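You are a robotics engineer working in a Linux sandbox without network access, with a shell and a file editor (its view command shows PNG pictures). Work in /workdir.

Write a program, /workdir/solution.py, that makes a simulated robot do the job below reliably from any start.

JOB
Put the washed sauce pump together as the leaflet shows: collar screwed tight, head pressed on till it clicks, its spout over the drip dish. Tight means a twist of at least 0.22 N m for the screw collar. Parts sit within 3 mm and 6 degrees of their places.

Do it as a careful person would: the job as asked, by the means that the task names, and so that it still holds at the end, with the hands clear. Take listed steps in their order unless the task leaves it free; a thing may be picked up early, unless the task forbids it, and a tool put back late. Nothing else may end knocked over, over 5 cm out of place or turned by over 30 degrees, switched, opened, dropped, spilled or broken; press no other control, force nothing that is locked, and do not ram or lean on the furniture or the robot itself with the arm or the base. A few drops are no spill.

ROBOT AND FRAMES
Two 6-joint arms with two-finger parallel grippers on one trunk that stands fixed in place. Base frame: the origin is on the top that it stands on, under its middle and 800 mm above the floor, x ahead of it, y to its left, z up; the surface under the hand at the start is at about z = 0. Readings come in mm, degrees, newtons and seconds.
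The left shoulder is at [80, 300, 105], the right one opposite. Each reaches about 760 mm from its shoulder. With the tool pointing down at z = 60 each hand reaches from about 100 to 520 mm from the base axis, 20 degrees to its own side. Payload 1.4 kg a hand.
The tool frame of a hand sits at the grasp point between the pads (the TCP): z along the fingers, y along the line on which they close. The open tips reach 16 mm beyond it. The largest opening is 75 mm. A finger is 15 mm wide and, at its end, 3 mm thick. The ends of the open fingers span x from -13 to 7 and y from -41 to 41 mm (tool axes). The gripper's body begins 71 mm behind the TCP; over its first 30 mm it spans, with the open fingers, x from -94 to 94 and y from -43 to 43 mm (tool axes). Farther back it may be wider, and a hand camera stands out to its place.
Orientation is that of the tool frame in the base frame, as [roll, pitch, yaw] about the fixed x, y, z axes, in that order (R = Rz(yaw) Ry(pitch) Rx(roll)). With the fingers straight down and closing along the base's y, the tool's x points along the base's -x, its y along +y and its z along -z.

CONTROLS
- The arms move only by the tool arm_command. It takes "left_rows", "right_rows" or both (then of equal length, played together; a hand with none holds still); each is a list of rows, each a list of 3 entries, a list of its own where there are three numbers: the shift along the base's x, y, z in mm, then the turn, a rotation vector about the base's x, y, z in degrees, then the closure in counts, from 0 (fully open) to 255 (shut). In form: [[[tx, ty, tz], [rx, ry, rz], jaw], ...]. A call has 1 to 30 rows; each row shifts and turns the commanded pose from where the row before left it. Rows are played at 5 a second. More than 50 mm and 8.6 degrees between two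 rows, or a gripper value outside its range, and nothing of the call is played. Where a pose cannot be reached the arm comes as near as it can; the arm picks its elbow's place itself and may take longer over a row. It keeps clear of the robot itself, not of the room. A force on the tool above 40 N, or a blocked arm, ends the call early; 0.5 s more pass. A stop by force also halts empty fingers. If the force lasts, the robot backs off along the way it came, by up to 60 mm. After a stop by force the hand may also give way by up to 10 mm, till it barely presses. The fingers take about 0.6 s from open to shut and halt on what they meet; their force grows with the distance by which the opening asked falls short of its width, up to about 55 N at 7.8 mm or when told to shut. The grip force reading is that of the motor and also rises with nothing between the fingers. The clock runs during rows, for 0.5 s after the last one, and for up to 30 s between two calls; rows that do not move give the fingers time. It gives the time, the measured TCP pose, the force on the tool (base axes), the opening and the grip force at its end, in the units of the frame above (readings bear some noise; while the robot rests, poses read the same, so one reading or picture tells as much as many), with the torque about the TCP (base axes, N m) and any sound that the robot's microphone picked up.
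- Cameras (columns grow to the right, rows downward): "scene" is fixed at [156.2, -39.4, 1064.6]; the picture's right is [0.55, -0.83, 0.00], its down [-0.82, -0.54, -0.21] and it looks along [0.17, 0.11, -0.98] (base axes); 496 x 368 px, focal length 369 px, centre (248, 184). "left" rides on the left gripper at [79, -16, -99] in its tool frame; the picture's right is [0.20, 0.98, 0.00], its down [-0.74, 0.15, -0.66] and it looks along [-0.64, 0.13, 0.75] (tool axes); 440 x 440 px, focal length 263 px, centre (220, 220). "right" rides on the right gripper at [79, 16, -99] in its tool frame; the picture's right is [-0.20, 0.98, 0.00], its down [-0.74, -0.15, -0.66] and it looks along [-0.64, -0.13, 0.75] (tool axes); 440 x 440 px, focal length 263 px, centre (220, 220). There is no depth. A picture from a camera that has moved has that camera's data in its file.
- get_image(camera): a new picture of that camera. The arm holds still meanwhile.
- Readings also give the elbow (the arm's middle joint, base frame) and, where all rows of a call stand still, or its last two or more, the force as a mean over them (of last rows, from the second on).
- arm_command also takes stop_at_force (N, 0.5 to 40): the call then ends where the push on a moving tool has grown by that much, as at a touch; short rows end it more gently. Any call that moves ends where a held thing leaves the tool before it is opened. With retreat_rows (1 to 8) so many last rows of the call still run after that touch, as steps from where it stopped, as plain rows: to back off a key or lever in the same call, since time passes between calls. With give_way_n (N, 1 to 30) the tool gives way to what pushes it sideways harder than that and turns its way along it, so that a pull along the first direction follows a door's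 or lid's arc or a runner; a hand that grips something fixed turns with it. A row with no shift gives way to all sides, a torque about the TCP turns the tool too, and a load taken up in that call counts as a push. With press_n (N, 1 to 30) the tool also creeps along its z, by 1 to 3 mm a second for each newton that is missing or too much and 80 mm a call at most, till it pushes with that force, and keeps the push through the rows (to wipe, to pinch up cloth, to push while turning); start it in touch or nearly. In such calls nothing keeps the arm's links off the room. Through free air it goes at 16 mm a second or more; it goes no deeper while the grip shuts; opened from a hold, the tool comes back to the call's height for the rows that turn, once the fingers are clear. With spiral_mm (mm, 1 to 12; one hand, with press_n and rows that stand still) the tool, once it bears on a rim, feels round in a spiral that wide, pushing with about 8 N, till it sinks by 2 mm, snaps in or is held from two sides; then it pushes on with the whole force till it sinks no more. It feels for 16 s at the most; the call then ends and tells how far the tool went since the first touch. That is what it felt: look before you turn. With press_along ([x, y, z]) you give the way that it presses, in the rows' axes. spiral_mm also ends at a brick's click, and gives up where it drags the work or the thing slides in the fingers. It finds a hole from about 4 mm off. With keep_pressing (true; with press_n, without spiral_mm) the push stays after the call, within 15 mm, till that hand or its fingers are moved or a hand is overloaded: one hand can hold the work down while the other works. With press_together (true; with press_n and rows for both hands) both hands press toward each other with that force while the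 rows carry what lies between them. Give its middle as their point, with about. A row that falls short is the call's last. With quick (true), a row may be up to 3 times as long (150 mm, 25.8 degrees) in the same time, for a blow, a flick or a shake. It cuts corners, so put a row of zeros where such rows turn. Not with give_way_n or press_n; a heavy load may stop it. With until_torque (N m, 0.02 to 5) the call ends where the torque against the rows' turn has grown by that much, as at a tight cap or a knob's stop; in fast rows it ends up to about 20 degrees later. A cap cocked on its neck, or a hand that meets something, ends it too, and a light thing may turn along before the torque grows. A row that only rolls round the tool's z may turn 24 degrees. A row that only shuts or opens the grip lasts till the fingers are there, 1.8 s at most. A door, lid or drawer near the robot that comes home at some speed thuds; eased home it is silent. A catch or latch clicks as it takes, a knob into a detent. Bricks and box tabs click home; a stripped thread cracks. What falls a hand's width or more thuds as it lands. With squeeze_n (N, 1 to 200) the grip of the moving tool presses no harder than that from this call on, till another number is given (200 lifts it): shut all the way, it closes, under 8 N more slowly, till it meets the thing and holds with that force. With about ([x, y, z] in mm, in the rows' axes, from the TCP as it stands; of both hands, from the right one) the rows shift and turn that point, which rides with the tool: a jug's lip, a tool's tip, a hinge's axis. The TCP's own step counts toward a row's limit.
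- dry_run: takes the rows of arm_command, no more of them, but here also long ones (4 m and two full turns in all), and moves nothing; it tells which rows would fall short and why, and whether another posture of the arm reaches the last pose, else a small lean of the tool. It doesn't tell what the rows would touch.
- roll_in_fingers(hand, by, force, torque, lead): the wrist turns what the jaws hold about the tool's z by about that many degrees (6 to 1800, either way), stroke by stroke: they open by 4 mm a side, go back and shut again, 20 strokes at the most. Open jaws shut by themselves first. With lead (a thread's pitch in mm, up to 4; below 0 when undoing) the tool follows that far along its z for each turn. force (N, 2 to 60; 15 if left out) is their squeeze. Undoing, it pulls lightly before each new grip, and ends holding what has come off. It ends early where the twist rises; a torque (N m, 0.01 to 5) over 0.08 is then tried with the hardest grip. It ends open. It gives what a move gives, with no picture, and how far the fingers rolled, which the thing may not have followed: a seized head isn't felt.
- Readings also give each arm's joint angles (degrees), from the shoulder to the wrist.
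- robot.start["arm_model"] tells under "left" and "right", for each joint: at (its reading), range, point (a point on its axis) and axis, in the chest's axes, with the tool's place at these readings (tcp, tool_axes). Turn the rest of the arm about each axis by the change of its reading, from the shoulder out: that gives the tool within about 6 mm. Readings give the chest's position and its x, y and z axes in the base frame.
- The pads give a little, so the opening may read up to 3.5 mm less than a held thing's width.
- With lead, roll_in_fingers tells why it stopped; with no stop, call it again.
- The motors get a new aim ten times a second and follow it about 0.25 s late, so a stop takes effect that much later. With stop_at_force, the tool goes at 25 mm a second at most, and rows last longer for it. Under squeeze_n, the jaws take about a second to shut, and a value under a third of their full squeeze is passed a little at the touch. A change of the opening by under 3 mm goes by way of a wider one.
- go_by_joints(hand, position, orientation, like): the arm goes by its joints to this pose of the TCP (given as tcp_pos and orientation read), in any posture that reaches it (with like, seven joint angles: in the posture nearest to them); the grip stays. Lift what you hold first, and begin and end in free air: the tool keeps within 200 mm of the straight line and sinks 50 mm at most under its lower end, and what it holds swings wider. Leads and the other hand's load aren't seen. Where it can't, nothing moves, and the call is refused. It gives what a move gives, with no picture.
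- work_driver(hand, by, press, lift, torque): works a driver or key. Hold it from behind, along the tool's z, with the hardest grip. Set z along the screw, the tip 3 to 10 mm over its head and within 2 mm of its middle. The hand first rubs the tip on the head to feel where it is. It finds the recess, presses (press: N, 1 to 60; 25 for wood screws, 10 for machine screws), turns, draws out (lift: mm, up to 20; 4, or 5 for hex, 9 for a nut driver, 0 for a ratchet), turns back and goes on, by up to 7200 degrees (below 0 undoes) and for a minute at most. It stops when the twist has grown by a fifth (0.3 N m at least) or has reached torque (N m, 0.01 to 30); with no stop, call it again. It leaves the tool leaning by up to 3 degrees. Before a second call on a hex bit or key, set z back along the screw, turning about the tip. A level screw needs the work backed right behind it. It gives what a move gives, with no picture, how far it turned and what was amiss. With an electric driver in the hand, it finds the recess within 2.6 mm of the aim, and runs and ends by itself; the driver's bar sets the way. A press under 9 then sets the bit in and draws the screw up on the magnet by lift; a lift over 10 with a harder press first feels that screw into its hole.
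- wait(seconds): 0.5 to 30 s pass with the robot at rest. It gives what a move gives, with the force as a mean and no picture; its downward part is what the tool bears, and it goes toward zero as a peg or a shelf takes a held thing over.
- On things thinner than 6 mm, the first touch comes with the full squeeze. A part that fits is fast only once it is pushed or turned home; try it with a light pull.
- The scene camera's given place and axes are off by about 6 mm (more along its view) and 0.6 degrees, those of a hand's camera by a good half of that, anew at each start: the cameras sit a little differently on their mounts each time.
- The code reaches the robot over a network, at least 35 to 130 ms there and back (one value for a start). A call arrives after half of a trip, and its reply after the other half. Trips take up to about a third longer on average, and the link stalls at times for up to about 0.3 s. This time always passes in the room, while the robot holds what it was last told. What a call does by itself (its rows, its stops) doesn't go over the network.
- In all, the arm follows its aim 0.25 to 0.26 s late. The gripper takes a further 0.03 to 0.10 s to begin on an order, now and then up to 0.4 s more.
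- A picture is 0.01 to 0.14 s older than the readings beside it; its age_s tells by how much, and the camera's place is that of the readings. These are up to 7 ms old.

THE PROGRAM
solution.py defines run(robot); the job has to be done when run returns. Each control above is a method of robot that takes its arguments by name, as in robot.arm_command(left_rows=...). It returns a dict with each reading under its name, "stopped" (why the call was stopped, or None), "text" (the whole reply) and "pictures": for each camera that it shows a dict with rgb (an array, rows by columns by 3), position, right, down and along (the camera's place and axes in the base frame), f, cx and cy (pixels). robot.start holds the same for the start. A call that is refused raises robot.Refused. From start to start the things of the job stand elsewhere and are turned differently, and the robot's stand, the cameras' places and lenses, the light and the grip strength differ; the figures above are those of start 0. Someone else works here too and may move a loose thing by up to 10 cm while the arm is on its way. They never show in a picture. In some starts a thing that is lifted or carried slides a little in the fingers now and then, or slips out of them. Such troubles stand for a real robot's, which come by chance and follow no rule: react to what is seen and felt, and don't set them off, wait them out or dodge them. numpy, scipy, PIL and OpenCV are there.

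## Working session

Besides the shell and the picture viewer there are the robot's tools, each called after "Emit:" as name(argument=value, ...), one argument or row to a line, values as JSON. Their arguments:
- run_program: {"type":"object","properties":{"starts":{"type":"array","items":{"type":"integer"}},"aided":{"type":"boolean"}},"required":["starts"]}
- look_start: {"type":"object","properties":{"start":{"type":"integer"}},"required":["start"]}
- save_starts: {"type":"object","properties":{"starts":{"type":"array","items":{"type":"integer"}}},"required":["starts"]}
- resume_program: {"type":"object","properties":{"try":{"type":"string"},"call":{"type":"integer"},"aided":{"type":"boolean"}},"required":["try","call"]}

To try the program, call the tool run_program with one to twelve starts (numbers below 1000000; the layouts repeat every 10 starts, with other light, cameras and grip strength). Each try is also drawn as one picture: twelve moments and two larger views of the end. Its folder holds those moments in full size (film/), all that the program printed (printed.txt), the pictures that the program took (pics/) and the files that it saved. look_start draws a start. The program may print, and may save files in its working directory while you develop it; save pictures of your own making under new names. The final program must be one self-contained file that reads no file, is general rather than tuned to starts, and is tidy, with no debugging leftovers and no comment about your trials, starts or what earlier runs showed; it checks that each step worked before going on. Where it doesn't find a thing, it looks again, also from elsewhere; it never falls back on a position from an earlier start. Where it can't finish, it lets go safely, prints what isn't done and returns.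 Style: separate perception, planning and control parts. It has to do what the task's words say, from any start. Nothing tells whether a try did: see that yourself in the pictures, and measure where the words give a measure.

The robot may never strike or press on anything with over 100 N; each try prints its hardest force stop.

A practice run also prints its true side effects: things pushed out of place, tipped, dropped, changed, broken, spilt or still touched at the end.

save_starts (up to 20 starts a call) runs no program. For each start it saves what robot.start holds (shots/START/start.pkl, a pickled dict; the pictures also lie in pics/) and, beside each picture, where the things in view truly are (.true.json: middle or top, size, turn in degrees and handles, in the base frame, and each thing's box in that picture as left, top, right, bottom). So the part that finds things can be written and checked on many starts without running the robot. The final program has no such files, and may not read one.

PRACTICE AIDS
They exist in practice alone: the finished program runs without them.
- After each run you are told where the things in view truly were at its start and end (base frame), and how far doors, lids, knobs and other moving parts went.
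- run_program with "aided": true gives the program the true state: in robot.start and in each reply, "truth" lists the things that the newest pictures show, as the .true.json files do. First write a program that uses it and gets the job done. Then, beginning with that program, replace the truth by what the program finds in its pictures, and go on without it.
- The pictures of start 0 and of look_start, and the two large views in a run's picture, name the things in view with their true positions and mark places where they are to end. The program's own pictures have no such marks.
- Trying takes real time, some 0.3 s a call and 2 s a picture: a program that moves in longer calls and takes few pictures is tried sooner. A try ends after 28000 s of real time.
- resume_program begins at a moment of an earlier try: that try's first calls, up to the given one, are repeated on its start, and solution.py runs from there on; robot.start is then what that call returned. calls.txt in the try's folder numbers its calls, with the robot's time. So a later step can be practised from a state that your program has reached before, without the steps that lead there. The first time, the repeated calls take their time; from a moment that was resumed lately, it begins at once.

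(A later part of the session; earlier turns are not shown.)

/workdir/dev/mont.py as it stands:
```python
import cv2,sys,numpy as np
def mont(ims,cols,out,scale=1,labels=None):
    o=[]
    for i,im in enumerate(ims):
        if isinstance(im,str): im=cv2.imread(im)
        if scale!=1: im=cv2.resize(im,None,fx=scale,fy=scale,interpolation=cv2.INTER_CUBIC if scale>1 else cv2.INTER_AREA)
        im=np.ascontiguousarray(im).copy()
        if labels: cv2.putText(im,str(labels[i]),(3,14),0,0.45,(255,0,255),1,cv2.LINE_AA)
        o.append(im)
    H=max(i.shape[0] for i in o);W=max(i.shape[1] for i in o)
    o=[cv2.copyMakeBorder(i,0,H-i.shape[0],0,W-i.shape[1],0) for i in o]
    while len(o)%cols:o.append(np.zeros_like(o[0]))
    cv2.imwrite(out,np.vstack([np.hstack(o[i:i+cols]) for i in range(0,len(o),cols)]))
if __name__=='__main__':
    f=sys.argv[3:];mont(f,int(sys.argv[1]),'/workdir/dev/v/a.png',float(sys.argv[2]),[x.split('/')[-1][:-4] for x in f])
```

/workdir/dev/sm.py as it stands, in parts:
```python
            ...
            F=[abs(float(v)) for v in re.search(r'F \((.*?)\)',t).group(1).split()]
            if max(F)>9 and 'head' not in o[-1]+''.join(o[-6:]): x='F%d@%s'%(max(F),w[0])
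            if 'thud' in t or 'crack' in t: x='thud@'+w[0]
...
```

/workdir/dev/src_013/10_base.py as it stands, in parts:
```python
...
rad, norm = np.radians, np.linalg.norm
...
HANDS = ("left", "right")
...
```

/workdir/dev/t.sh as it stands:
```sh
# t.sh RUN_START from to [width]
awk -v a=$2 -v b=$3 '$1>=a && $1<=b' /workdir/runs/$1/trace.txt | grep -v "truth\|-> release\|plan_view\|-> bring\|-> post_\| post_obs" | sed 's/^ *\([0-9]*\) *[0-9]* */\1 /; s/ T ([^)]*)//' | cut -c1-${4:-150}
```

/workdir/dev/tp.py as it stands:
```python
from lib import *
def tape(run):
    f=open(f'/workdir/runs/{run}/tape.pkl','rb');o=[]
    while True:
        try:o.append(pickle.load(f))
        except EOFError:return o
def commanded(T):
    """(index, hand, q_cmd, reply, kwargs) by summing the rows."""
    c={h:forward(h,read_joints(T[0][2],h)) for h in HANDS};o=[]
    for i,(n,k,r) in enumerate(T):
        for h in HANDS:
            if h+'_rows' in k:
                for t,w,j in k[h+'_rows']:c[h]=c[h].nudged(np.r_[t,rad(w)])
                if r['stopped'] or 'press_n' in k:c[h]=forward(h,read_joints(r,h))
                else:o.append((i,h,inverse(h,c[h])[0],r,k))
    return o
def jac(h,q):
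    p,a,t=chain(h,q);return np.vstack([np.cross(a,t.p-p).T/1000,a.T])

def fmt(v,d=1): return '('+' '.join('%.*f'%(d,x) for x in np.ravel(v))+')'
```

```bash
cd /workdir/dev; sed -i "s/'head' not in o\[-1\]+''.join(o\[-6:\])/'head' not in ''.join(o[-6:])/" sm.py; python3 sm.py 016_start5{4,5,6,7,8,9} | cut -c1-800; sh t.sh 016_start57 215 275 170 | grep -v "gap 7[45]"
```

```text
start54 F10@39 |dish@40 L13-24 |lid@66 L14-36 [Stopped dev drop: the held thing] search |lid@95 L12-36 |barr@122 R14-43 |ball@149 L10-36 |spri@174 R15-24 |pist@198 L14-43 |coll@225 R14-30 thud@235 [Stopped dev drop: the held thing] search |coll@253 R13-30 |screw@278 tigT |head@351 L13-43 [Stopped dev drop: the held thing] search |head@379 L10-43 [Stopped stopped in row 11 (left] search |head@404 L9-50 |aim_s@433 END 1004s 295MB
start55 |dish@40 L14-10S R14-30 |lid@87 R11-36 [Stopped dev drop: the held thing] search |lid@116 L11-50 |barr@144 R14-36 |ball@172 R13-24 |spri@195 L12-50 sinkF67.8 |pist@231 R15-30 |coll@257 R14-30 thud@267 [Stopped dev drop: the held thing] search |coll@285 L2-165 [Lost the collar is not where] search |coll@304 R13-30 |screw@330 tigT |head@400 R13-36 thud@411 [Stopped dev drop: the held thing] search |head@429 R13-30 |aim_s@459 END 1055s 294MB
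start56 |dish@41 L13-10S [Lost the dish is not where] search |dish@59 L13-10S [Stopped -13 is not a number] |dish@70 [NoWay the dish cannot be put] |dish@81 R11-24 |lid@108 R14-30 |barr@135 R14-36 |ball@161 L9-43 thud@183 |spri@184 R15-24 |pist@208 R15-36 |coll@235 R14-30 |screw@261 tigT |head@337 R14-43 thud@348 [Stopped dev drop: the held thing] search |head@366 L10-80 [Lost the head is not where] search |head@390 L8-80 [Lost the head is not where] search |head@414 L45 [NoWay the head cannot be put] |head@449 R14-36S sinkF1.9 R12-36 sinkF11.4 |aim_s@507 END 1220s 307MB
start57 |dish@41 L15-10S L14-30 |lid@85 R14-36 |barr@112 R14-36 |ball@139 R13-24 |spri@163 R15-24 |pist@188 L13-60 |coll@215 R14-30 thud@225 [Stopped dev drop: the held thing] search |coll@243 L-1-165 sinkF6.4 R15-30 sinkF6.7 R14-30 sinkF6.6 R14-30 sinkF7.0 [Trouble the collar does not sit] |coll@372 L12-80 sinkF6.7 L12-70 sinkF6.2 R11-30 sinkF6.7 L11-70 sinkF6.6 [Trouble the collar does not sit] |coll@490 R12-36 sinkF6.9 L11-80 sinkF6.1 R11-36 sinkF6.4 L10-80 sinkF5.7 [Trouble the collar does not sit] |coll@606 R12-30 sinkF6.2 L10-80 sinkF6.3 R9-30 sinkF6.4 R8-80 sinkF7.4 [Trouble the collar does not sit] |coll@722 L8-60 sinkF6.5 R8-30 sinkF6.4 L7-60 sinkF6.4 R8-30 sinkF6.6 [Trouble the collar does not sit] |coll@841 R7-80 sinkF6.9 L6-80 sinkF6.4 R5-80 sinkF6.7 L5-60 sinkF6.4 [Trouble the
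start58 |dish@41 L10-24 [NoWay the right camera has no] |lid@66 L14-36 |barr@93 R14-36 |ball@119 L12-36 |spri@142 L12-36 |pist@168 R15-30 |coll@195 R12-36 |screw@221 tigT |head@291 R14-43 |aim_s@321 END 688s 299MB
start59 |dish@41 R13-30S [Stopped dev drop: the held thing] search |dish@69 L395 [Lost the dish is not where] search |dish@89 R10-30S R13-24 |lid@136 R14-30 |barr@164 R14-36 |ball@192 L10-30 [NoWay the right camera has no] thud@213 |spri@214 R15-30 |pist@239 L15-36 |coll@265 L13-36 thud@275 [Stopped dev drop: the held thing] search |coll@291 L11-43 sinkF3.3 |screw@318 tigT |head@394 R14-43 thud@403 [Stopped dev drop: the held thing] search |head@422 L510S sinkF7.3 L13-43 [Lost the head is not where] search |head@462 L10-36 [NoWay the head cannot be put] |head@481 R12-36 |aim_s@511 END 1215s 303MB
215 look r stan:0.69/180 lid:NO barr:0.70/61 dish:0.73/22
215 -> insert None piston 
215 fit collar
215 plan_transfer collar .
215 -> plan_transfer [right m14.0 w52 b9 lean-30,None] 0.5s
215 take collar right m14.0 w52 b9 lean-30
216 . l 21 at (267.3 308.5 380.5) lag (-0.5 -0.6 1.0) (0.2 -0.1 -0.3) F (0.8 0.1 1.4) gap 32.9 0.1   
218 look r boar:0.70/176 head:0.63/116 coll:0.97/102
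220 look r boar:0.65/142 head:0.57/114 coll:0.94/102
222 . r 5 at (234.3 105.0 72.5) lag (-0.2 0.3 0.6) (0.0 -0.1 0.1) F (-0.9 -0.4 -0.2) gap 51.0 57.3   
222 lift collar 45.00
223 . r 11 at (233.9 104.8 111.6) lag (-0.7 0.2 -5.3) (-0.6 0.2 0.1) F (-0.1 0.1 -1.2) gap 51.0 57.1   
223 -> lift None collar 
224 look r boar:0.71/129 head:NO coll:0.90/72
224 insert collar
224 bring collar lid (0.0 0.0 26.0)(0.0 0.0)0 39 0 36
225 . r 14 at (361.7 -191.3 331.6) lag (1.6 1.2 0.1) (0.2 0.0 -0.2) F (0.5 -0.2 1.5) gap 0.0 44.5   thud thud
225 !! Stopped dev drop: the held thing left the tool
225 !! Stopped dev drop: the held thing left the tool
225 !! Stopped dev drop: the held thing left the tool
225 recover .
225 note_slip collar@(20.6 -0.4 150.6)(-16.1 -17.0)-4
226 . r 1 at (361.4 -191.1 331.5) lag (1.3 1.4 -0.0) (0.2 0.0 0.1) F (0.7 -0.1 -0.7) gap 52.0 0.1   
228 -> note_slip . collar 
228 search collar True
228 tour . 150.00
243 locate (338.6 89.9 47.9)(0.0 0.1)-89 collar . True
243 -> locate 0.94 (390.2 -75.0 68.0)(87.2 157.2)0  10.5s
243 fit collar
243 plan_transfer collar .
243 plan_meeting collar left m-1.5 w52 b6 lean-165
243 -> plan_meeting [(314.2 117.6 160.1)(71.1 39.2)-164,right m13.0 w52 b6 lean-30] 0.9s
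243 -> plan_transfer [left m-1.5 w52 b6 lean-165,None] 1.2s
243 take collar left m-1.5 w52 b6 lean-165
246 look l boar:0.87/129 stan:0.82/72 dish:0.89/115 coll:0.75/71
248 look l stan:0.78/59 dish:0.80/66 coll:0.66/79
251 . l 5 at (390.4 -76.6 66.8) lag (0.7 0.2 2.6) (-0.2 -0.2 -0.3) F (-3.1 1.7 0.1) gap 50.6 57.2   
251 lift collar 45.00
252 . l 11 at (388.8 -76.2 107.8) lag (-0.9 0.7 -1.7) (0.2 0.3 -0.4) F (6.8 -3.7 1.3) gap 50.6 57.0   
252 -> lift None collar 
253 look l boar:0.91/58 stan:0.82/51 dish:0.80/118 coll:0.82/60~(-1.1 0.1 -0.2 0.6)
253 pass_over collar
253 plan_meeting collar left m-inf w52 b6 lean-165
253 -> plan_meeting [(314.2 117.6 160.1)(71.1 39.2)-164,right m13.0 w52 b6 lean-30] 1.2s
254 . l 26 at (314.5 114.3 158.6) lag (1.1 -1.3 -0.5) (0.3 0.8 0.0) F (1.1 -0.5 -0.6) gap 50.6 58.0   
255 look l stan:0.66/151 lid:NO head:NO barr:NO coll:0.89/61
255 take collar right m13.0 w52 b6 lean-30
257 look r boar:0.90/60 head:0.90/51 coll:NO
257 shows collar True
259 look r boar:0.92/48 head:0.82/40 coll:NO
259 shows collar True
261 . r 5 at (319.4 100.0 166.3) lag (-0.1 -0.5 1.5) (-0.1 0.0 0.0) F (0.8 -0.8 0.7) gap 50.9 57.0   
265 look r boar:0.90/41 head:0.73/88 coll:0.58/74~(1.5 -0.2 -0.1 1.2)
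265 -> pass_over None collar 
265 insert collar
265 bring collar lid (0.0 0.0 26.0)(0.0 0.0)0 39 0 36
266 . r 28 at (354.4 -197.9 241.3) lag (-2.1 1.4 1.0) (-0.0 0.1 0.5) F (1.0 -0.3 -0.4) gap 51.1 57.2   
268 look r boar:0.75/145 lid:0.68/114 head:0.69/87 barr:0.93/61 dish:0.95/39 coll:0.69/75
269 look l stan:0.87/84 lid:0.70/141 barr:0.70/60 coll:0.68/38
269 enter collar@(-1.3 3.0 58.8)(-0.3 0.1)1 39 0 [right,left]
269 align collar@(-1.3 3.0 58.8)(-0.3 0.1)1 46.00 [right,left]
270 . r 11 at (355.9 -199.1 228.6) lag (-1.2 -0.7 0.2) (-0.2 0.3 -0.1) F (-1.9 0.2 -1.4) gap 51.1 57.3   
271 look r boar:0.74/137 lid:0.73/117 head:0.71/72 barr:0.92/61 dish:0.91/43 pist:NO coll:0.65/75
272 look l stan:0.82/80 lid:0.72/141 barr:0.63/60 pist:NO coll:0.82/38
273 . r 11 at (356.9 -197.9 228.1) lag (-0.0 0.1 -0.2) (0.0 0.2 0.0) F (-1.4 0.6 -3.8) gap 51.1 56.8   
274 . r 11 at (357.1 -197.3 227.8) lag (0.2 0.7 -0.6) (0.2 -0.1 0.1) F (1.0 -0.1 0.6) gap 51.1 56.7   
274 -> align None collar@(0.6 0.4 45.5)(0.1 -0.2)0 
274 sink collar@(0.6 0.4 45.5)(0.1 -0.2)0 31 35
275 . r 11 at (356.1 -197.0 212.9) lag (-1.1 0.5 -0.5) (0.1 0.1 0.1) F (-3.2 -0.4 -3.8) gap 51.1 57.0   
275 -> sink True collar@(-0.5 0.9 30.6)(0.1 0.0)0 
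275 -> enter None collar@(-0.5 0.9 30.6)(0.1 0.0)0 
275 sink collar@(-1.0 0.4 30.6)(0.1 0.0)0 -5 2.50 3
```

```bash
cd /workdir/dev; grep -h "truth collar" ../runs/016_start57/trace.txt | sed -n 8,10p | cut -c1-140; grep -h "truth collar" ../runs/016_start52/trace.txt | awk '$1>340' | head -2 | cut -c1-140;  grep -h "truth collar" ../runs/016_start51/trace.txt | awk '$1>320' | head -2| cut -c1-140; grep -h "truth collar" ../runs/016_start55/trace.txt | awk '$1>270' | head -3| cut -c1-140; ls ../runs/016_start52/ov | grep "^3[67].*jpg" | head -5 | tr '\n' ' '; cat zo.py
```

```text
243  522     truth collar [390.0, -79.0, 58.0] 105.0 0 belief off (0.3 4.0 -0.0) rel (390.3 -75.0 68.0)(83.7 159.0)0
958 1934   truth collar [359.0, -200.0, 180.0] 142.0 178 belief off (1.6 4.4 1.6) rel (-1.6 -3.1 32.5)(-0.9 0.8)-157
362  760     truth collar [268.0, -52.0, 72.0] -21.0 141 belief off (-5.8 1.4 0.8) rel (267.1 -54.6 65.1)(-25.1 -30.3)-10
914 1806     truth collar [260.0, 157.0, 64.0] 49.0 180 belief off (-8.4 3.7 1.3) rel (251.4 160.8 55.3)(0.6 0.9)0
341  792     truth collar [207.0, 22.0, 58.0] -11.0 0 belief off (-8.8 0.1 0.8) rel (198.3 22.2 68.8)(165.6 -68.7)-0
411  943   truth collar [219.0, -82.0, 180.0] -125.0 178 belief off (-3.3 -1.6 -1.6) rel (0.3 -3.0 29.3)(1.9 -0.8)-160
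285  629     truth collar [293.0, 26.0, 64.0] -106.0 0 belief off (3.0 -1.2 -0.1) rel (296.0 24.8 73.9)(103.4 147.0)0
304  682     truth collar [257.0, 47.0, 64.0] -106.0 0 belief off (2.8 -0.3 0.6) rel (259.8 46.8 54.6)(0.4 -0.1)-0
330  734   truth collar [340.0, -189.0, 175.0] -144.0 3 belief off (2.1 -0.7 0.5) rel (2.3 -1.1 27.0)(1.1 1.7)-10
364_right.jpg 366_right.jpg 370_right.jpg 373_right.jpg 374_left.jpg """zo.py RUN thing x,y,z half scale cols n...: raw crops around a point of a thing with thin overlay."""
from rp import *
from mont import mont
run,name=sys.argv[1:3];pt=np.array(eval(sys.argv[3]),float);half=float(sys.argv[4]);size=int(sys.argv[5]);cols=int(sys.argv[6]);O=[];Lb=[];cache={}
for a in sys.argv[7:]:
    r,n=(a.split(':') if ':' in a else (run,a));n=int(n)
    if r not in cache: cache[r]={s.n:s for s in shots_of(r)}
    s=cache[r][n];B=belief_at(r,n);pic=s.picture();cam=B.pose(s.camera+' camera');loc=cam.local(B.pose(name)(pt));c=pic.project(loc);h=half*pic.f/loc[2];k=size/(2*h)
    M=np.array([[k,0,size/2-k*c[0]],[0,k,size/2-k*c[1]]]);im=cv2.warpAffine(s.data['rgb'][...,::-1],M,(size,size),flags=cv2.INTER_CUBIC)
    for t in B.things():
        ol=Outline(pic,cam,SHAPES[t],B.pose(t),B.blockers(s.camera,t))
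        if len(ol):
            for p in ol.place(np.zeros(6))[0]: cv2.circle(im,tuple(int(round(v)) for v in M@np.r_[p,1]),1,(0,255,0) if B.seen.get(t) else (0,255,255),-1)
    O.append(im);Lb.append(r[-2:]+' %d %s'%(n,s.camera[0]))
mont(O,cols,'/workdir/dev/v/a.png',1,Lb)
```

```bash
cd /workdir/dev; python3 zo.py 016_start57 collar 0,0,10 40 300 4 218 220 246 248 257 259 016_start52:364 016_start52:366
```

```text
(no output)
```

View /workdir/dev/v/a.png

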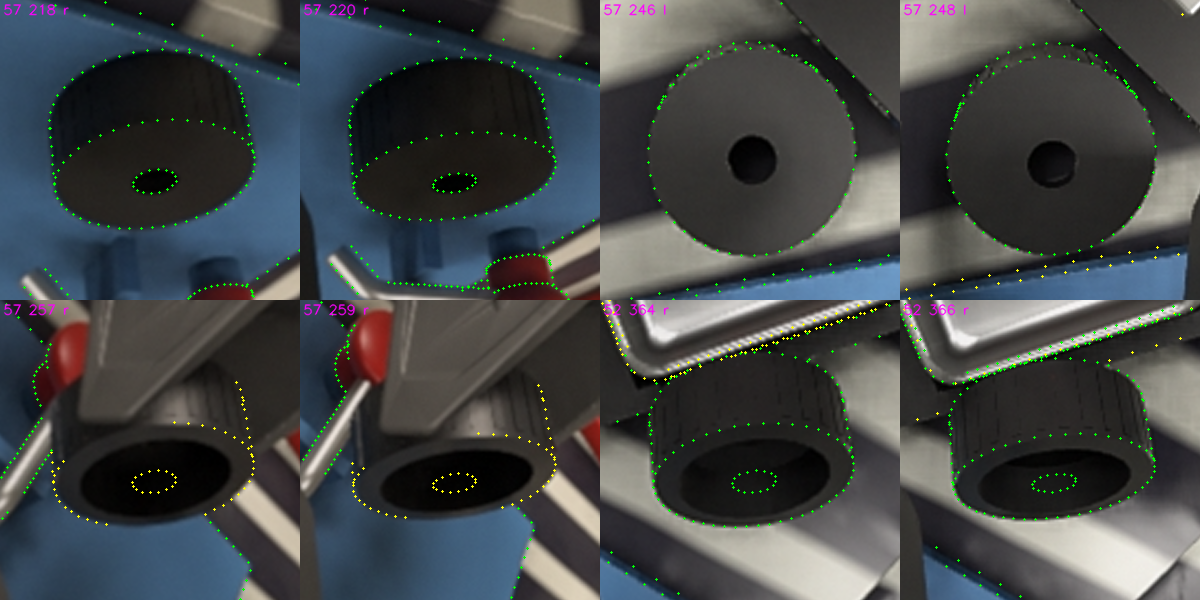

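```bash
cd /workdir/dev; f(){ grep -h "truth $2\|-> locate\|-> plan_transfer\|-> take\|!! Lost" ../runs/016_start$1/trace.txt | awk -v a=$3 -v b=$4 '$1>=a && $1<=b' | sed 's/^ *\([0-9]*\) *[0-9]* */\1 /' | uniq | cut -c1-135; echo; }; f 52 dish 69 186; f 59 dish 69 90; f 53 head 377 430; f 56 head 366 460; f 59 head 422 490; f 50 head 383 420
```

```text
70 -> locate 1.17 (238.2 275.9 53.3)(-6.7 0.6)104  13.6s
70 truth dish [245.0, 277.0, 63.0] 104.0 7 belief off (-6.6 0.1 0.2) rel (238.4 276.0 53.3)(-6.4 -0.1)104
70 -> plan_transfer [left m13.0 w48 b7 lean-10,(255.5 145.7 54.0)(0.0 0.0)0] 4.0s
88 -> plan_transfer [right m14.4 w69 b10 lean-30,None] 0.6s
160 -> plan_transfer [right m15.1 w69 b7 lean-0,None] 0.4s
186 truth dish [299.0, -91.0, 66.0] -128.0 0 belief off (-5.8 0.5 -0.3) rel (1.9 -50.5 6.4)(-0.1 -0.5)1
186 -> plan_transfer [left m13.4 w39 b10 lean-43,None] 0.4s

69 -> locate 0.94 (299.0 133.2 103.4)(-75.5 -116.1)43 leaning 15.0s
69 truth dish [298.0, 139.0, 89.0] -137.0 18 belief off (-4.4 -2.1 7.2) rel (299.1 133.3 103.8)(-75.9 -116.5)43
69 -> plan_transfer [left m3.2 w69 b7 lean95,None] 1.4s
72 !! Lost the dish is not where it was
89 -> locate 1.01 (286.0 139.3 79.0)(3.2 18.2)44 leaning 11.5s
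89 truth dish [298.0, 139.0, 89.0] -137.0 18 belief off (-8.8 -0.3 -0.5) rel (286.1 139.3 79.0)(3.1 18.0)44
89 -> plan_transfer [right m10.7 w48 b7 lean-30,(444.0 -160.5 48.0)(0.0 0.0)-50] 4.7s

377 -> locate 1.00 (341.2 238.4 66.3)(22.8 66.8)-56 leaning 77.4s
377 truth head [343.0, 205.0, 79.0] -60.0 72 belief off (-0.3 -1.4 0.6) rel (341.0 238.4 66.4)(22.9 67.1)-57
377 -> plan_transfer [left m9.4 w39 b4 lean-100,None] 0.2s
383 !! Lost the head is not where it was
399 -> locate 0.95 (339.2 231.7 67.0)(26.3 68.4)6  86.6s
399 truth head [343.0, 196.0, 67.0] 0.0 73 belief off (0.2 -1.5 0.0) rel (339.2 231.6 66.9)(26.5 68.4)6
399 -> plan_transfer [left m9.5 w39 b4 lean-80,None] 0.3s
406 !! Lost the head is not where it was
422 -> locate 0.95 (339.7 231.9 66.9)(27.9 68.6)0  72.0s
422 truth head [343.0, 196.0, 67.0] 1.0 74 belief off (-0.3 -1.3 0.9) rel (339.8 231.9 66.8)(28.1 68.1)-1
422 -> plan_transfer [right m4.6 w10 b12 lean-35,None] 1.5s

366 -> locate 1.01 (331.9 62.9 66.3)(55.6 47.0)-27  59.1s
366 truth head [318.0, 30.0, 67.0] -28.0 73 belief off (-0.9 -1.2 0.4) rel (332.0 63.0 66.3)(56.2 46.2)-29
366 -> plan_transfer [left m10.8 w39 b4 lean-80,None] 0.3s
373 !! Lost the head is not where it was
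390 -> locate 0.99 (331.9 62.8 66.2)(54.9 47.4)-28  82.9s
390 truth head [318.0, 30.0, 67.0] -27.0 74 belief off (-0.7 -1.3 0.5) rel (332.0 63.0 66.1)(55.7 46.5)-29
390 -> plan_transfer [left m8.4 w39 b4 lean-80,None] 0.3s
397 !! Lost the head is not where it was
414 -> locate 0.99 (331.5 63.2 66.4)(55.2 47.7)-27  66.5s
414 truth head [318.0, 30.0, 67.0] -27.0 74 belief off (-0.9 -1.0 0.6) rel (331.7 63.3 66.3)(55.7 47.0)-29
414 -> plan_transfer [left m4.0 w10 b12 lean5,None] 1.7s
449 -> plan_transfer [right m14.4 w39 b4 lean-36,(317.1 63.1 54.0)(0.0 0.0)-130] 6.5s

422 -> locate 1.02 (316.8 -59.2 57.0)(-54.3 -3.2)-96  87.1s
422 truth head [290.0, -46.0, 64.0] -96.0 54 belief off (-7.5 0.1 -0.1) rel (316.6 -59.2 56.8)(-53.9 -3.1)-96
422 -> plan_transfer [left m5.6 w39 b4 lean10,(219.0 64.5 54.0)(0.0 0.0)-160] 12.5s
444 -> plan_transfer [left m13.1 w39 b4 lean-43,None] 0.5s
446 !! Lost the head is not where it was
462 -> locate 1.03 (210.8 63.9 50.2)(2.0 1.4)-158  7.7s
462 truth head [207.0, 95.0, 68.0] -158.0 4 belief off (-8.5 -0.7 0.1) rel (210.8 63.9 50.2)(2.0 1.4)-158
462 -> plan_transfer [left m10.7 w39 b4 lean-36,None] 0.5s
481 -> plan_transfer [right m12.7 w39 b4 lean-36,None] 0.5s

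383 -> locate 1.02 (477.4 139.9 66.2)(-45.3 -56.1)-63  56.4s
383 truth head [448.0, 122.0, 67.0] -61.0 73 belief off (-4.8 2.8 0.2) rel (477.3 139.9 66.2)(-45.5 -56.0)-62
383 -> plan_transfer [right m5.0 w10 b12 lean-35,None] 1.5s
415 -> plan_transfer [left m15.5 w39 b4 lean-10,(291.0 118.0 54.0)(0.0 0.0)-10] 7.0s
```

```bash
cd /workdir/dev; sh t.sh 016_start56 367 373 150 | grep -v "gap 7[45]"; sh t.sh 016_start56 418 450 150 | grep -v "gap 7[45]" | grep -v "\. [lr] " ; echo; sh t.sh 016_start59 422 446 150 | grep -v "gap 7[45]"| grep -v "look\|align"
```

```text
368 . l 15 at (343.9 52.9 134.2) lag (-0.8 -0.1 1.7) (-0.2 -0.2 0.6) F (1.0 -0.1 0.2) gap 61.4 0.1   
369 look l boar:0.95/113 stan:0.59/39 head:0.61/119
370 . l 14 at (345.3 47.6 100.4) lag (-0.9 -0.8 0.5) (-0.2 0.3 0.2) F (0.1 0.2 0.4) gap 61.4 0.1   
371 look l boar:0.94/102 stan:NO head:0.67/117
372 . l 10 at (347.2 43.8 87.4) lag (0.2 -1.8 10.2) (-1.3 -0.7 0.2) F (3.6 -1.7 6.6) gap 61.4 0.1   
373 . l 10 at (347.8 44.1 88.1) lag (0.6 0.3 0.6) (-0.3 -0.4 0.2) F (0.2 0.4 0.3) gap 61.4 0.3   
373 !! Lost the head is not where it was
373 !! Lost the head is not where it was
373 recover .
419 look l boar:0.93/131 head:0.76/114
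421 lift head 45.00
422 -> lift None head 
423 look l boar:0.95/139 head:0.83/23~(2.1 0.1 1.0 3.1)
423 pass_over head
423 plan_meeting head left m-inf w10 b12 lean1
423 -> plan_meeting [(381.9 19.3 150.8)(42.9 -10.4)-81,right m-2.8 w39 b4 lean20] 1.3s
425 look l boar:0.92/100 stan:0.71/63 lid:NO coll:0.78/45
425 take head right m-2.8 w39 b4 lean20
427 look r boar:0.85/106 stan:NO lid:NO head:0.97/60~(-1.2 0.3 0.0 0.5)
429 look r boar:0.86/77 head:0.95/59
437 look r boar:0.95/94 head:0.96/92~(1.7 0.2 0.7 2.2)
437 -> pass_over None head 
437 insert head
437 bring head stand (0.0 32.0 152.0)(0.0 0.0)0 13 0 1
437 !! NoWay the head cannot be put in place as it is held
437 !! NoWay the head cannot be put in place as it is held
437 !! NoWay the head cannot be put in place as it is held
437 recover .
437 lift head 10
438 -> lift None head 
438 plan_rest head right .
438 -> plan_rest (317.1 63.1 54.0)(0.0 0.0)120 4.6s
438 set_down head (317.1 63.1 54.0)(0.0 0.0)120
438 bring head None (317.1 63.1 54.0)(0.0 0.0)120 6 0 1
440 align head@(0.4 -0.6 25.2)(0.2 0.6)-1 10.00 .
442 look r boar:0.91/96 head:0.91/93
444 -> align None head@(-0.4 1.0 10.8)(0.1 0.0)0 
444 sink head@(-0.4 1.0 10.8)(0.1 0.0)0 -2 1
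446 -> sink True head@(1.6 0.5 -0.1)(0.2 -0.4)-0 
446 release head@(1.6 0.5 -0.1)(0.2 -0.4)-0
449 look r boar:0.94/103 head:0.98/102~(1.6 0.5 -1.2 2.2)
449 -> set_down None head 
449 fit head
449 plan_transfer head .
449 -> plan_transfer [right m14.4 w39 b4 lean-36,(317.1 63.1 54.0)(0.0 0.0)-130] 6.5s
449 take head right m14.4 w39 b4 lean-36

422 locate (284.0 89.5 47.8)(-0.0 0.0)-90 head . True
422 -> locate 1.02 (316.8 -59.2 57.0)(-54.3 -3.2)-96  87.1s
422 fit head
422 plan_transfer head .
422 -> plan_transfer [left m5.6 w39 b4 lean10,(219.0 64.5 54.0)(0.0 0.0)-160] 12.5s
422 take head left m5.6 w39 b4 lean10
424 . l 17 at (310.1 7.1 115.3) lag (-0.9 1.0 2.3) (-0.6 -0.2 0.3) F (1.7 -0.1 0.0) gap 60.9 0.1   
426 . l 14 at (313.4 -15.8 88.8) lag (0.1 0.9 -0.7) (-0.1 0.1 -0.0) F (-0.4 0.9 0.2) gap 60.9 0.0   
427 UPSET head (0.2 -0.4 0.1) (-0.0 -0.1 -2.4)
428 . l 10 at (316.8 -34.2 77.3) lag (0.3 -1.9 4.9) (-0.6 -0.5 0.1) F (0.3 0.3 0.3) gap 60.9 0.1   
429 . l 6 at (317.2 -34.4 76.9) lag (0.9 -3.4 7.1) (-0.9 -0.8 -0.0) F (0.9 0.8 1.8) gap 60.9 0.0   
430 . l 6 at (317.7 -34.2 76.7) lag (1.9 -4.5 9.2) (-1.5 -1.0 -0.2) F (-1.2 -0.1 0.7) gap 60.9 0.1   
431 . l 5 at (316.6 -32.3 74.5) lag (0.8 -2.7 6.9) (-1.1 -0.8 -0.1) F (0.1 1.4 2.0) gap 37.3 52.5   
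431 lift head 45.00
432 . l 11 at (315.1 -29.0 110.4) lag (-0.6 0.5 -2.6) (0.2 -0.0 -0.0) F (0.6 -0.7 -0.5) gap 37.3 53.0   
432 -> lift None head 
433 set_down head (219.0 64.5 54.0)(0.0 0.0)-160
433 bring head None (219.0 64.5 54.0)(0.0 0.0)-160 6 0 1
434 . l 22 at (219.8 64.1 113.8) lag (-0.2 -0.8 2.7) (-0.9 0.5 0.1) F (-0.7 -0.6 0.1) gap 37.3 52.1   
435 . l 12 at (219.4 64.3 95.6) lag (-0.6 -0.4 -0.7) (-0.1 0.4 -0.2) F (-0.1 2.0 -0.4) gap 37.3 52.7   
437 . l 11 at (219.3 64.7 96.6) lag (-0.8 -0.0 0.2) (0.1 0.2 -0.0) F (0.1 2.1 -2.2) gap 37.3 52.4   
438 . l 11 at (220.4 64.6 96.8) lag (0.3 -0.1 0.4) (0.0 -0.0 0.0) F (-0.8 0.0 -1.2) gap 37.3 52.4   
438 sink head@(0.3 -0.1 10.4)(0.0 -0.0)0 -2 1
439 . l 10 at (221.2 63.9 94.0) lag (1.2 -0.7 9.8) (-0.8 -0.9 -0.1) F (-1.9 0.5 6.3) gap 37.3 52.4   
440 . l 6 at (221.2 63.9 93.8) lag (2.0 -1.2 11.3) (-1.0 -1.3 -0.1) F (-1.9 0.8 4.6) gap 37.3 52.8   
441 . l 6 at (221.3 63.8 93.6) lag (2.8 -1.8 12.9) (-1.3 -1.7 -0.1) F (-1.5 2.0 6.1) gap 37.3 52.4   
441 -> sink False head@(2.2 -1.6 7.3)(-1.3 -1.7)-0 
441 release head@(2.2 -1.6 7.3)(-1.3 -1.7)-0
442 . l 6 at (220.8 64.3 85.9) lag (2.3 -1.4 5.0) (-0.6 -0.8 -0.1) F (-0.6 -1.6 1.8) gap 61.3 0.0   
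443 . l 14 at (215.6 63.7 121.1) lag (0.7 -0.5 0.7) (0.1 -0.0 0.1) F (-0.4 -1.5 -0.1) gap 61.3 0.0   
444 -> set_down None head 
444 plan_transfer head .
444 -> plan_transfer [left m13.1 w39 b4 lean-43,None] 0.5s
444 take head left m13.1 w39 b4 lean-43
445 . l 16 at (235.2 103.2 131.2) lag (1.2 -1.2 1.9) (0.1 -0.9 -0.2) F (0.4 0.9 0.5) gap 61.3 0.0   
446 shows head False
446 !! Lost the head is not where it was
446 !! Lost the head is not where it was
446 recover .
```

```bash
cd /workdir/dev; python3 zo.py 016_start56 head 0,-20,20 70 380 3 369 371 393 395 016_start53:379 016_start53:381 2>&1 | tail -1; ls ../runs/016_start56/ov ../runs/016_start53/ov | grep "^3[6789].*jpg" | tr '\n' ' '
```

```text
TypeError: 'NoneType' object is not subscriptable
381_left.jpg 383_left.jpg 369_left.jpg 371_left.jpg 393_left.jpg 395_left.jpg 
```

```bash
cd /workdir/dev; sh t.sh 016_start52 96 162 130 | grep  "UPSET\|> sink\|> align\|release\|look" | head -48; echo; sh t.sh 016_start51 404 411 150 | grep -v "\. [lr] "
```

```text
97 look r lid:0.82/160 head:0.74/31 dish:0.79/177 coll:0.90/20 spri:0.82/136
100 UPSET stand (2.1 -2.1 -0.0) (0.0 -0.0 1.0)
100 look r stan:0.65/124~(2.2 -2.2 -0.0 1.0) dish:0.92/177
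101 look l boar:0.94/98 stan:0.66/372~(-2.3 -2.4 -1.0 0.6) dish:NO pist:0.61/84 coll:0.85/39 spri:NO ball:0.81/26
103 look r stan:0.62/138 dish:0.85/177
104 look l boar:0.95/98 stan:0.65/323 dish:NO pist:0.70/83 coll:0.79/39 spri:NO ball:0.77/26
106 -> align None dish@(-0.1 0.1 14.6)(0.1 -0.2)0 
109 -> sink False dish@(-1.5 1.5 8.6)(0.9 1.0)0 
111 UPSET stand (1.1 0.7 0.1) (-0.3 -0.2 0.4)
111 look r stan:0.67/142~(1.3 0.6 0.1 0.7) dish:0.78/177
112 look l boar:0.90/98 stan:0.69/324~(-1.3 -0.2 0.0 0.6) dish:NO pist:0.70/83 coll:0.84/38 spri:NO ball:0.77/26
114 look r stan:0.60/141 dish:0.78/177
115 look l boar:0.92/98 stan:0.66/322 dish:NO pist:0.70/81 coll:0.87/38 spri:NO ball:0.73/26
117 -> align None dish@(-0.0 1.1 13.8)(0.0 -0.1)-0 
120 -> sink False dish@(-1.6 2.8 7.8)(1.3 1.2)0 
122 look r stan:0.60/133 dish:0.81/177
123 look l boar:0.94/98 stan:0.73/323 dish:NO pist:0.69/81 coll:0.92/37 spri:NO ball:0.73/26
125 look r stan:0.63/141 dish:0.81/177
126 look l boar:0.93/98 stan:0.72/325 dish:0.55/65 pist:0.68/81 coll:0.92/37 spri:NO ball:0.77/26
128 -> align None dish@(-0.7 0.3 13.5)(-0.0 0.2)0 
131 -> sink False dish@(-1.0 1.0 8.8)(0.7 1.0)1 
133 look r stan:0.57/143 dish:0.80/178
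134 look l boar:0.92/98 stan:0.67/323 dish:0.59/66 pist:0.71/79 coll:0.89/37 spri:NO ball:0.73/26
136 look r stan:0.59/142 dish:0.84/178
137 look l boar:0.92/98 stan:0.67/329 dish:NO pist:0.72/79 coll:0.92/37 spri:NO ball:0.73/26
139 -> align None dish@(-0.9 -0.2 14.0)(-0.1 0.2)0 
142 -> sink False dish@(-1.1 1.1 8.6)(0.8 1.0)0 
144 UPSET stand (-0.6 1.1 0.3) (0.0 0.5 -1.0)
144 look r stan:0.68/145~(-1.0 1.3 0.3 1.2) dish:0.83/178
145 look l boar:0.91/98 stan:0.69/328 dish:NO pist:0.77/79 coll:0.92/36 spri:NO ball:0.69/26
147 look r stan:0.69/125 dish:0.87/178
148 look l boar:0.92/98 stan:0.67/319 dish:NO pist:0.74/78 coll:0.92/36 spri:NO ball:0.73/26
150 -> align None dish@(0.5 0.5 14.1)(0.1 -0.1)-0 
152 -> sink True dish@(-1.9 0.9 3.0)(0.4 1.1)0 
154 -> sink True dish@(-4.3 1.9 2.4)(0.7 2.2)0 
155 UPSET stand (-1.2 1.4 -0.0) (-0.3 -0.0 1.7)
155 look r stan:0.66/93~(-0.9 1.4 0.0 1.8) dish:0.86/152
156 look l boar:0.93/98 stan:0.64/288~(1.0 -3.4 -0.3 1.7) dish:NO pist:0.81/78 coll:0.89/37 spri:NO ball:0.77/26
156 release dish@(-5.5 3.0 3.5)(-0.3 3.4)-1
159 look r stan:0.52/217 dish:0.93/182~(0.4 -1.0 -0.1 1.4)
160 look l boar:0.93/98 stan:0.62/389 dish:NO pist:0.79/78 coll:0.92/37 spri:NO ball:0.77/26

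405 -> sink False collar@(1.8 2.6 6.3)(2.0 -2.7)0 
406 UPSET stand (0.5 0.6 0.0) (-0.8 0.1 -0.1)
406 look r boar:0.65/65 stan:0.91/138 lid:0.80/100 dish:0.65/51 pist:0.88/25 coll:0.69/67
407 look l lid:0.88/98 coll:0.86/42
407 release collar@(-0.3 0.5 7.9)(2.8 -3.3)0
410 look r boar:0.72/117 stan:0.88/155 lid:0.79/90 head:NO dish:NO coll:0.56/95
411 UPSET collar (0.5 -1.1 -3.1) (0.0 1.1 -2.1)
411 look l stan:NO lid:0.87/92 pist:NO coll:0.70/94~(1.1 -3.4 -4.4 2.0)
411 -> insert None collar 
411 screw_collar
411 plan_strokes .
411 -> plan_strokes [right,-0.42,7.68,5.93] 0.1s
```

```bash
cd /workdir/dev; sh t.sh 016_start52 668 704 150 | grep -v "gap 7[45]" | grep -v "^[0-9]* align\|^[0-9]* sink"; grep -h "force" ../runs/016_start52/trace.txt | cut -c1-220 | head -2
```

```text
668 . r 11 at (366.2 -158.1 231.8) lag (2.2 2.7 7.4) (1.2 -1.4 0.4) F (-1.7 -0.5 3.4) gap 51.1 55.7   
669 . r 11 at (365.6 -158.5 231.5) lag (1.7 2.3 7.1) (0.9 -1.4 0.2) F (-1.2 -1.3 3.5) gap 51.1 55.3   
670 . r 11 at (365.3 -158.5 231.4) lag (1.4 2.2 6.9) (1.1 -1.2 0.1) F (-2.2 -0.8 5.5) gap 51.1 56.3   
671 . r 11 at (365.7 -158.5 231.2) lag (1.8 2.2 6.7) (1.2 -1.1 0.1) F (-2.4 -1.1 4.7) gap 51.1 55.8   
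671 -> align None collar@(3.5 0.1 52.6)(-0.1 -1.6)0 
672 . r 12 at (371.2 -150.7 230.7) lag (7.1 9.3 21.7) (3.5 -4.0 1.3) F (-1.4 -0.7 8.5) gap 51.1 56.1   
673 . r 9 at (371.0 -156.7 230.8) lag (11.7 9.8 23.6) (3.4 -5.6 1.3) F (-1.0 -1.0 9.4) gap 51.1 56.0   
674 . r 8 at (365.1 -160.0 229.5) lag (10.4 9.3 23.7) (3.6 -5.4 1.2) F (-0.6 -1.7 11.0) gap 51.1 55.9   
674 -> sink False collar@(2.9 -0.6 51.4)(-1.9 -6.1)2 
675 . r 10 at (366.7 -157.5 231.0) lag (2.7 3.2 6.6) (1.3 -1.2 0.5) F (-0.5 -1.2 6.0) gap 51.1 55.8   
676 look r boar:0.72/95 lid:0.80/109 head:0.69/84 barr:0.90/62 pist:NO
677 look l stan:0.92/66 lid:0.85/137 barr:0.79/61 pist:NO coll:0.74/31
678 . r 11 at (367.0 -157.1 232.2) lag (2.8 3.4 7.6) (1.3 -1.3 0.3) F (-0.9 -0.7 7.7) gap 51.1 55.9   
679 look r boar:0.73/97 lid:0.78/109 head:0.70/84 barr:0.89/62 pist:NO coll:0.79/72
680 look l stan:0.92/66 lid:0.79/137 barr:0.77/61 pist:NO coll:0.81/31
681 . r 11 at (372.0 -150.5 231.3) lag (4.6 3.5 6.4) (1.2 -1.8 0.3) F (0.1 0.4 7.9) gap 51.1 55.6   
682 . r 11 at (372.4 -150.0 231.0) lag (5.0 4.0 5.9) (1.3 -1.9 0.6) F (-0.3 0.3 7.8) gap 51.1 55.5   
683 . r 11 at (372.3 -150.5 230.8) lag (4.9 3.5 5.8) (1.1 -1.8 0.4) F (0.9 0.4 9.8) gap 51.1 56.2   
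684 . r 11 at (371.7 -149.8 230.5) lag (4.3 4.3 5.5) (1.1 -1.7 0.5) F (1.1 -0.7 9.7) gap 51.1 55.6   
684 -> align None collar@(6.6 -0.7 51.2)(-0.6 -1.9)1 
685 . r 12 at (373.0 -146.7 228.8) lag (5.6 6.7 19.3) (2.9 -3.6 0.8) F (0.3 -0.5 14.5) gap 51.1 55.7   
686 . r 8 at (371.5 -150.2 228.2) lag (7.7 8.0 20.6) (3.0 -4.3 0.9) F (-1.5 0.2 13.8) gap 51.1 55.6   
687 . r 7 at (371.2 -151.7 227.9) lag (10.1 9.0 21.9) (3.3 -5.3 1.1) F (-0.7 -0.4 15.0) gap 51.1 56.1   
687 -> sink False collar@(5.5 -1.9 49.1)(-2.0 -5.7)1 
688 . r 9 at (371.2 -151.5 229.2) lag (3.7 2.5 4.3) (1.1 -1.5 0.2) F (1.3 0.5 9.9) gap 51.1 55.4   
689 look r boar:0.71/93 lid:0.80/105 head:0.69/85 barr:0.92/62 pist:NO
690 look l stan:0.94/66 lid:0.82/137 barr:0.74/61 pist:NO coll:0.63/30
691 . r 11 at (370.8 -151.2 230.6) lag (3.7 2.9 5.7) (1.1 -1.5 0.3) F (-1.8 0.9 8.8) gap 51.1 55.1   
692 look r boar:0.71/93 lid:0.82/105 head:0.67/84 barr:0.92/62 pist:NO
693 look l stan:0.95/66 lid:0.82/137 barr:0.75/61 pist:NO coll:NO
694 . r 11 at (370.3 -151.4 230.5) lag (3.1 2.7 5.6) (1.1 -1.6 0.3) F (-0.6 0.8 11.6) gap 51.1 55.8   
695 . r 11 at (370.2 -151.5 230.3) lag (3.0 2.6 5.3) (1.1 -1.3 -0.0) F (0.3 0.5 12.5) gap 51.1 55.6   
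696 . r 11 at (370.0 -151.5 230.0) lag (2.8 2.6 5.0) (1.1 -1.4 0.0) F (-1.1 -0.4 12.8) gap 51.1 56.1   
697 . r 11 at (369.9 -151.1 229.8) lag (2.7 3.0 4.9) (1.0 -1.1 0.1) F (0.3 -0.8 14.6) gap 50.6 55.1   
697 -> align None collar@(4.5 -0.1 50.6)(-0.2 -1.5)0 
698 . r 12 at (372.9 -147.0 227.2) lag (5.9 6.6 18.1) (2.8 -3.3 0.8) F (-1.2 -0.2 18.3) gap 50.6 55.9   
699 . r 8 at (371.6 -151.1 226.5) lag (8.3 7.2 19.1) (2.8 -3.8 0.8) F (-0.8 0.1 18.1) gap 50.6 54.9   
700 . r 7 at (371.2 -152.4 224.8) lag (10.8 7.9 19.2) (2.9 -4.6 0.9) F (-1.6 0.6 18.0) gap 50.6 56.1   
700 -> sink False collar@(4.9 -2.4 46.0)(-1.7 -4.8)1 
701 . r 10 at (369.8 -151.7 228.3) lag (2.6 2.6 3.5) (1.1 -0.7 0.4) F (-0.2 -1.2 13.3) gap 50.6 55.7   
702 look r boar:0.74/93 lid:0.81/105 head:0.61/84 barr:0.87/62 pist:NO coll:0.75/73
703 look l stan:0.95/66 lid:0.80/137 barr:0.71/62 pist:NO coll:NO
704 . r 11 at (371.4 -151.3 230.6) lag (2.7 1.4 5.3) (0.7 -1.1 0.1) F (-0.5 -0.3 15.2) gap 50.6 55.6   
737 1465     . r 11 at (354.5 -167.6 182.3) lag (-9.8 -14.2 -24.7) (-3.7 6.1 -1.9) F (-1.9 -1.5 0.2) T (0.04 -0.02 0.01) gap 50.6 55.5  stopped in row 11 (right hand): the force on the tool passed its limit at 40 N (the 
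737 1465     !! Stopped stopped in row 11 (right hand): the force on the tool passed its limit at 40 N (the readings are from after the stop); the commanded pose is now the measured one
```

```bash
cd /workdir/dev; cat > tbias.py <<'EOF'
import sys
from rp import *
import re
out=[]
for run in sys.argv[1:]:
    T=tape(run);c={h:np.array(T[0][2][h+'_tcp_pos'],float) for h in HANDS}
    for n,(name,k,r) in enumerate(T):
        if name!='arm_command': continue
        for h in HANDS:
            rows=k.get(h+'_rows')
            if not rows: continue
            c[h]=c[h]+np.sum([x[0] for x in rows],0)
            if r['stopped'] or any('out of reach' in x for x in r): c[h]=np.array(r[h+'_tcp_pos'],float);continue
            if len(rows)>=9:
                s=[norm(x[0]) for x in rows[-7:]]
                if all(a>b for a,b in zip(s,s[1:])) and 8<s[0]<25 and s[-1]<0.12*s[0]: out.append((run[-2:],n,*(c[h]-r[h+'_tcp_pos']),r[h+'_wrist_force'][2],r[h+'_finger_force']))
A=np.array([o[2:] for o in out]);print(len(A))
for nm,m in (('empty',A[:,4]<20),('held',A[:,4]>20)):
    print(nm,'z',np.percentile(A[m,2],[0,.5,5,50,95,100]).round(1),'xy',np.percentile(norm(A[m,:2],axis=1),[50,95,99.5,100]).round(1),'Fz',np.percentile(A[m,3],[0,5,50,95,99.5,100]).round(1))
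print([(o[0],o[1],round(o[4],1)) for o in out if o[4]<-4][:30])
EOF
python3 tbias.py 013_start4{1,2,3,4,5,6,7,8,9} 016_start5{0,3,4,5,6,8,9}
```

```text
1281
empty z [-3.6 -3.1 -1.6  0.4  2.3  6. ] xy [1.3 3.  3.8 4.6] Fz [-5.4 -2.  -0.1  1.6  3.   4.3]
held z [-1.8 -1.5 -0.3  1.9 13.  20.5] xy [1.4 5.4 6.8 7.6] Fz [-6.5 -3.8 -0.5  1.5  3.7  4.2]
[]
```

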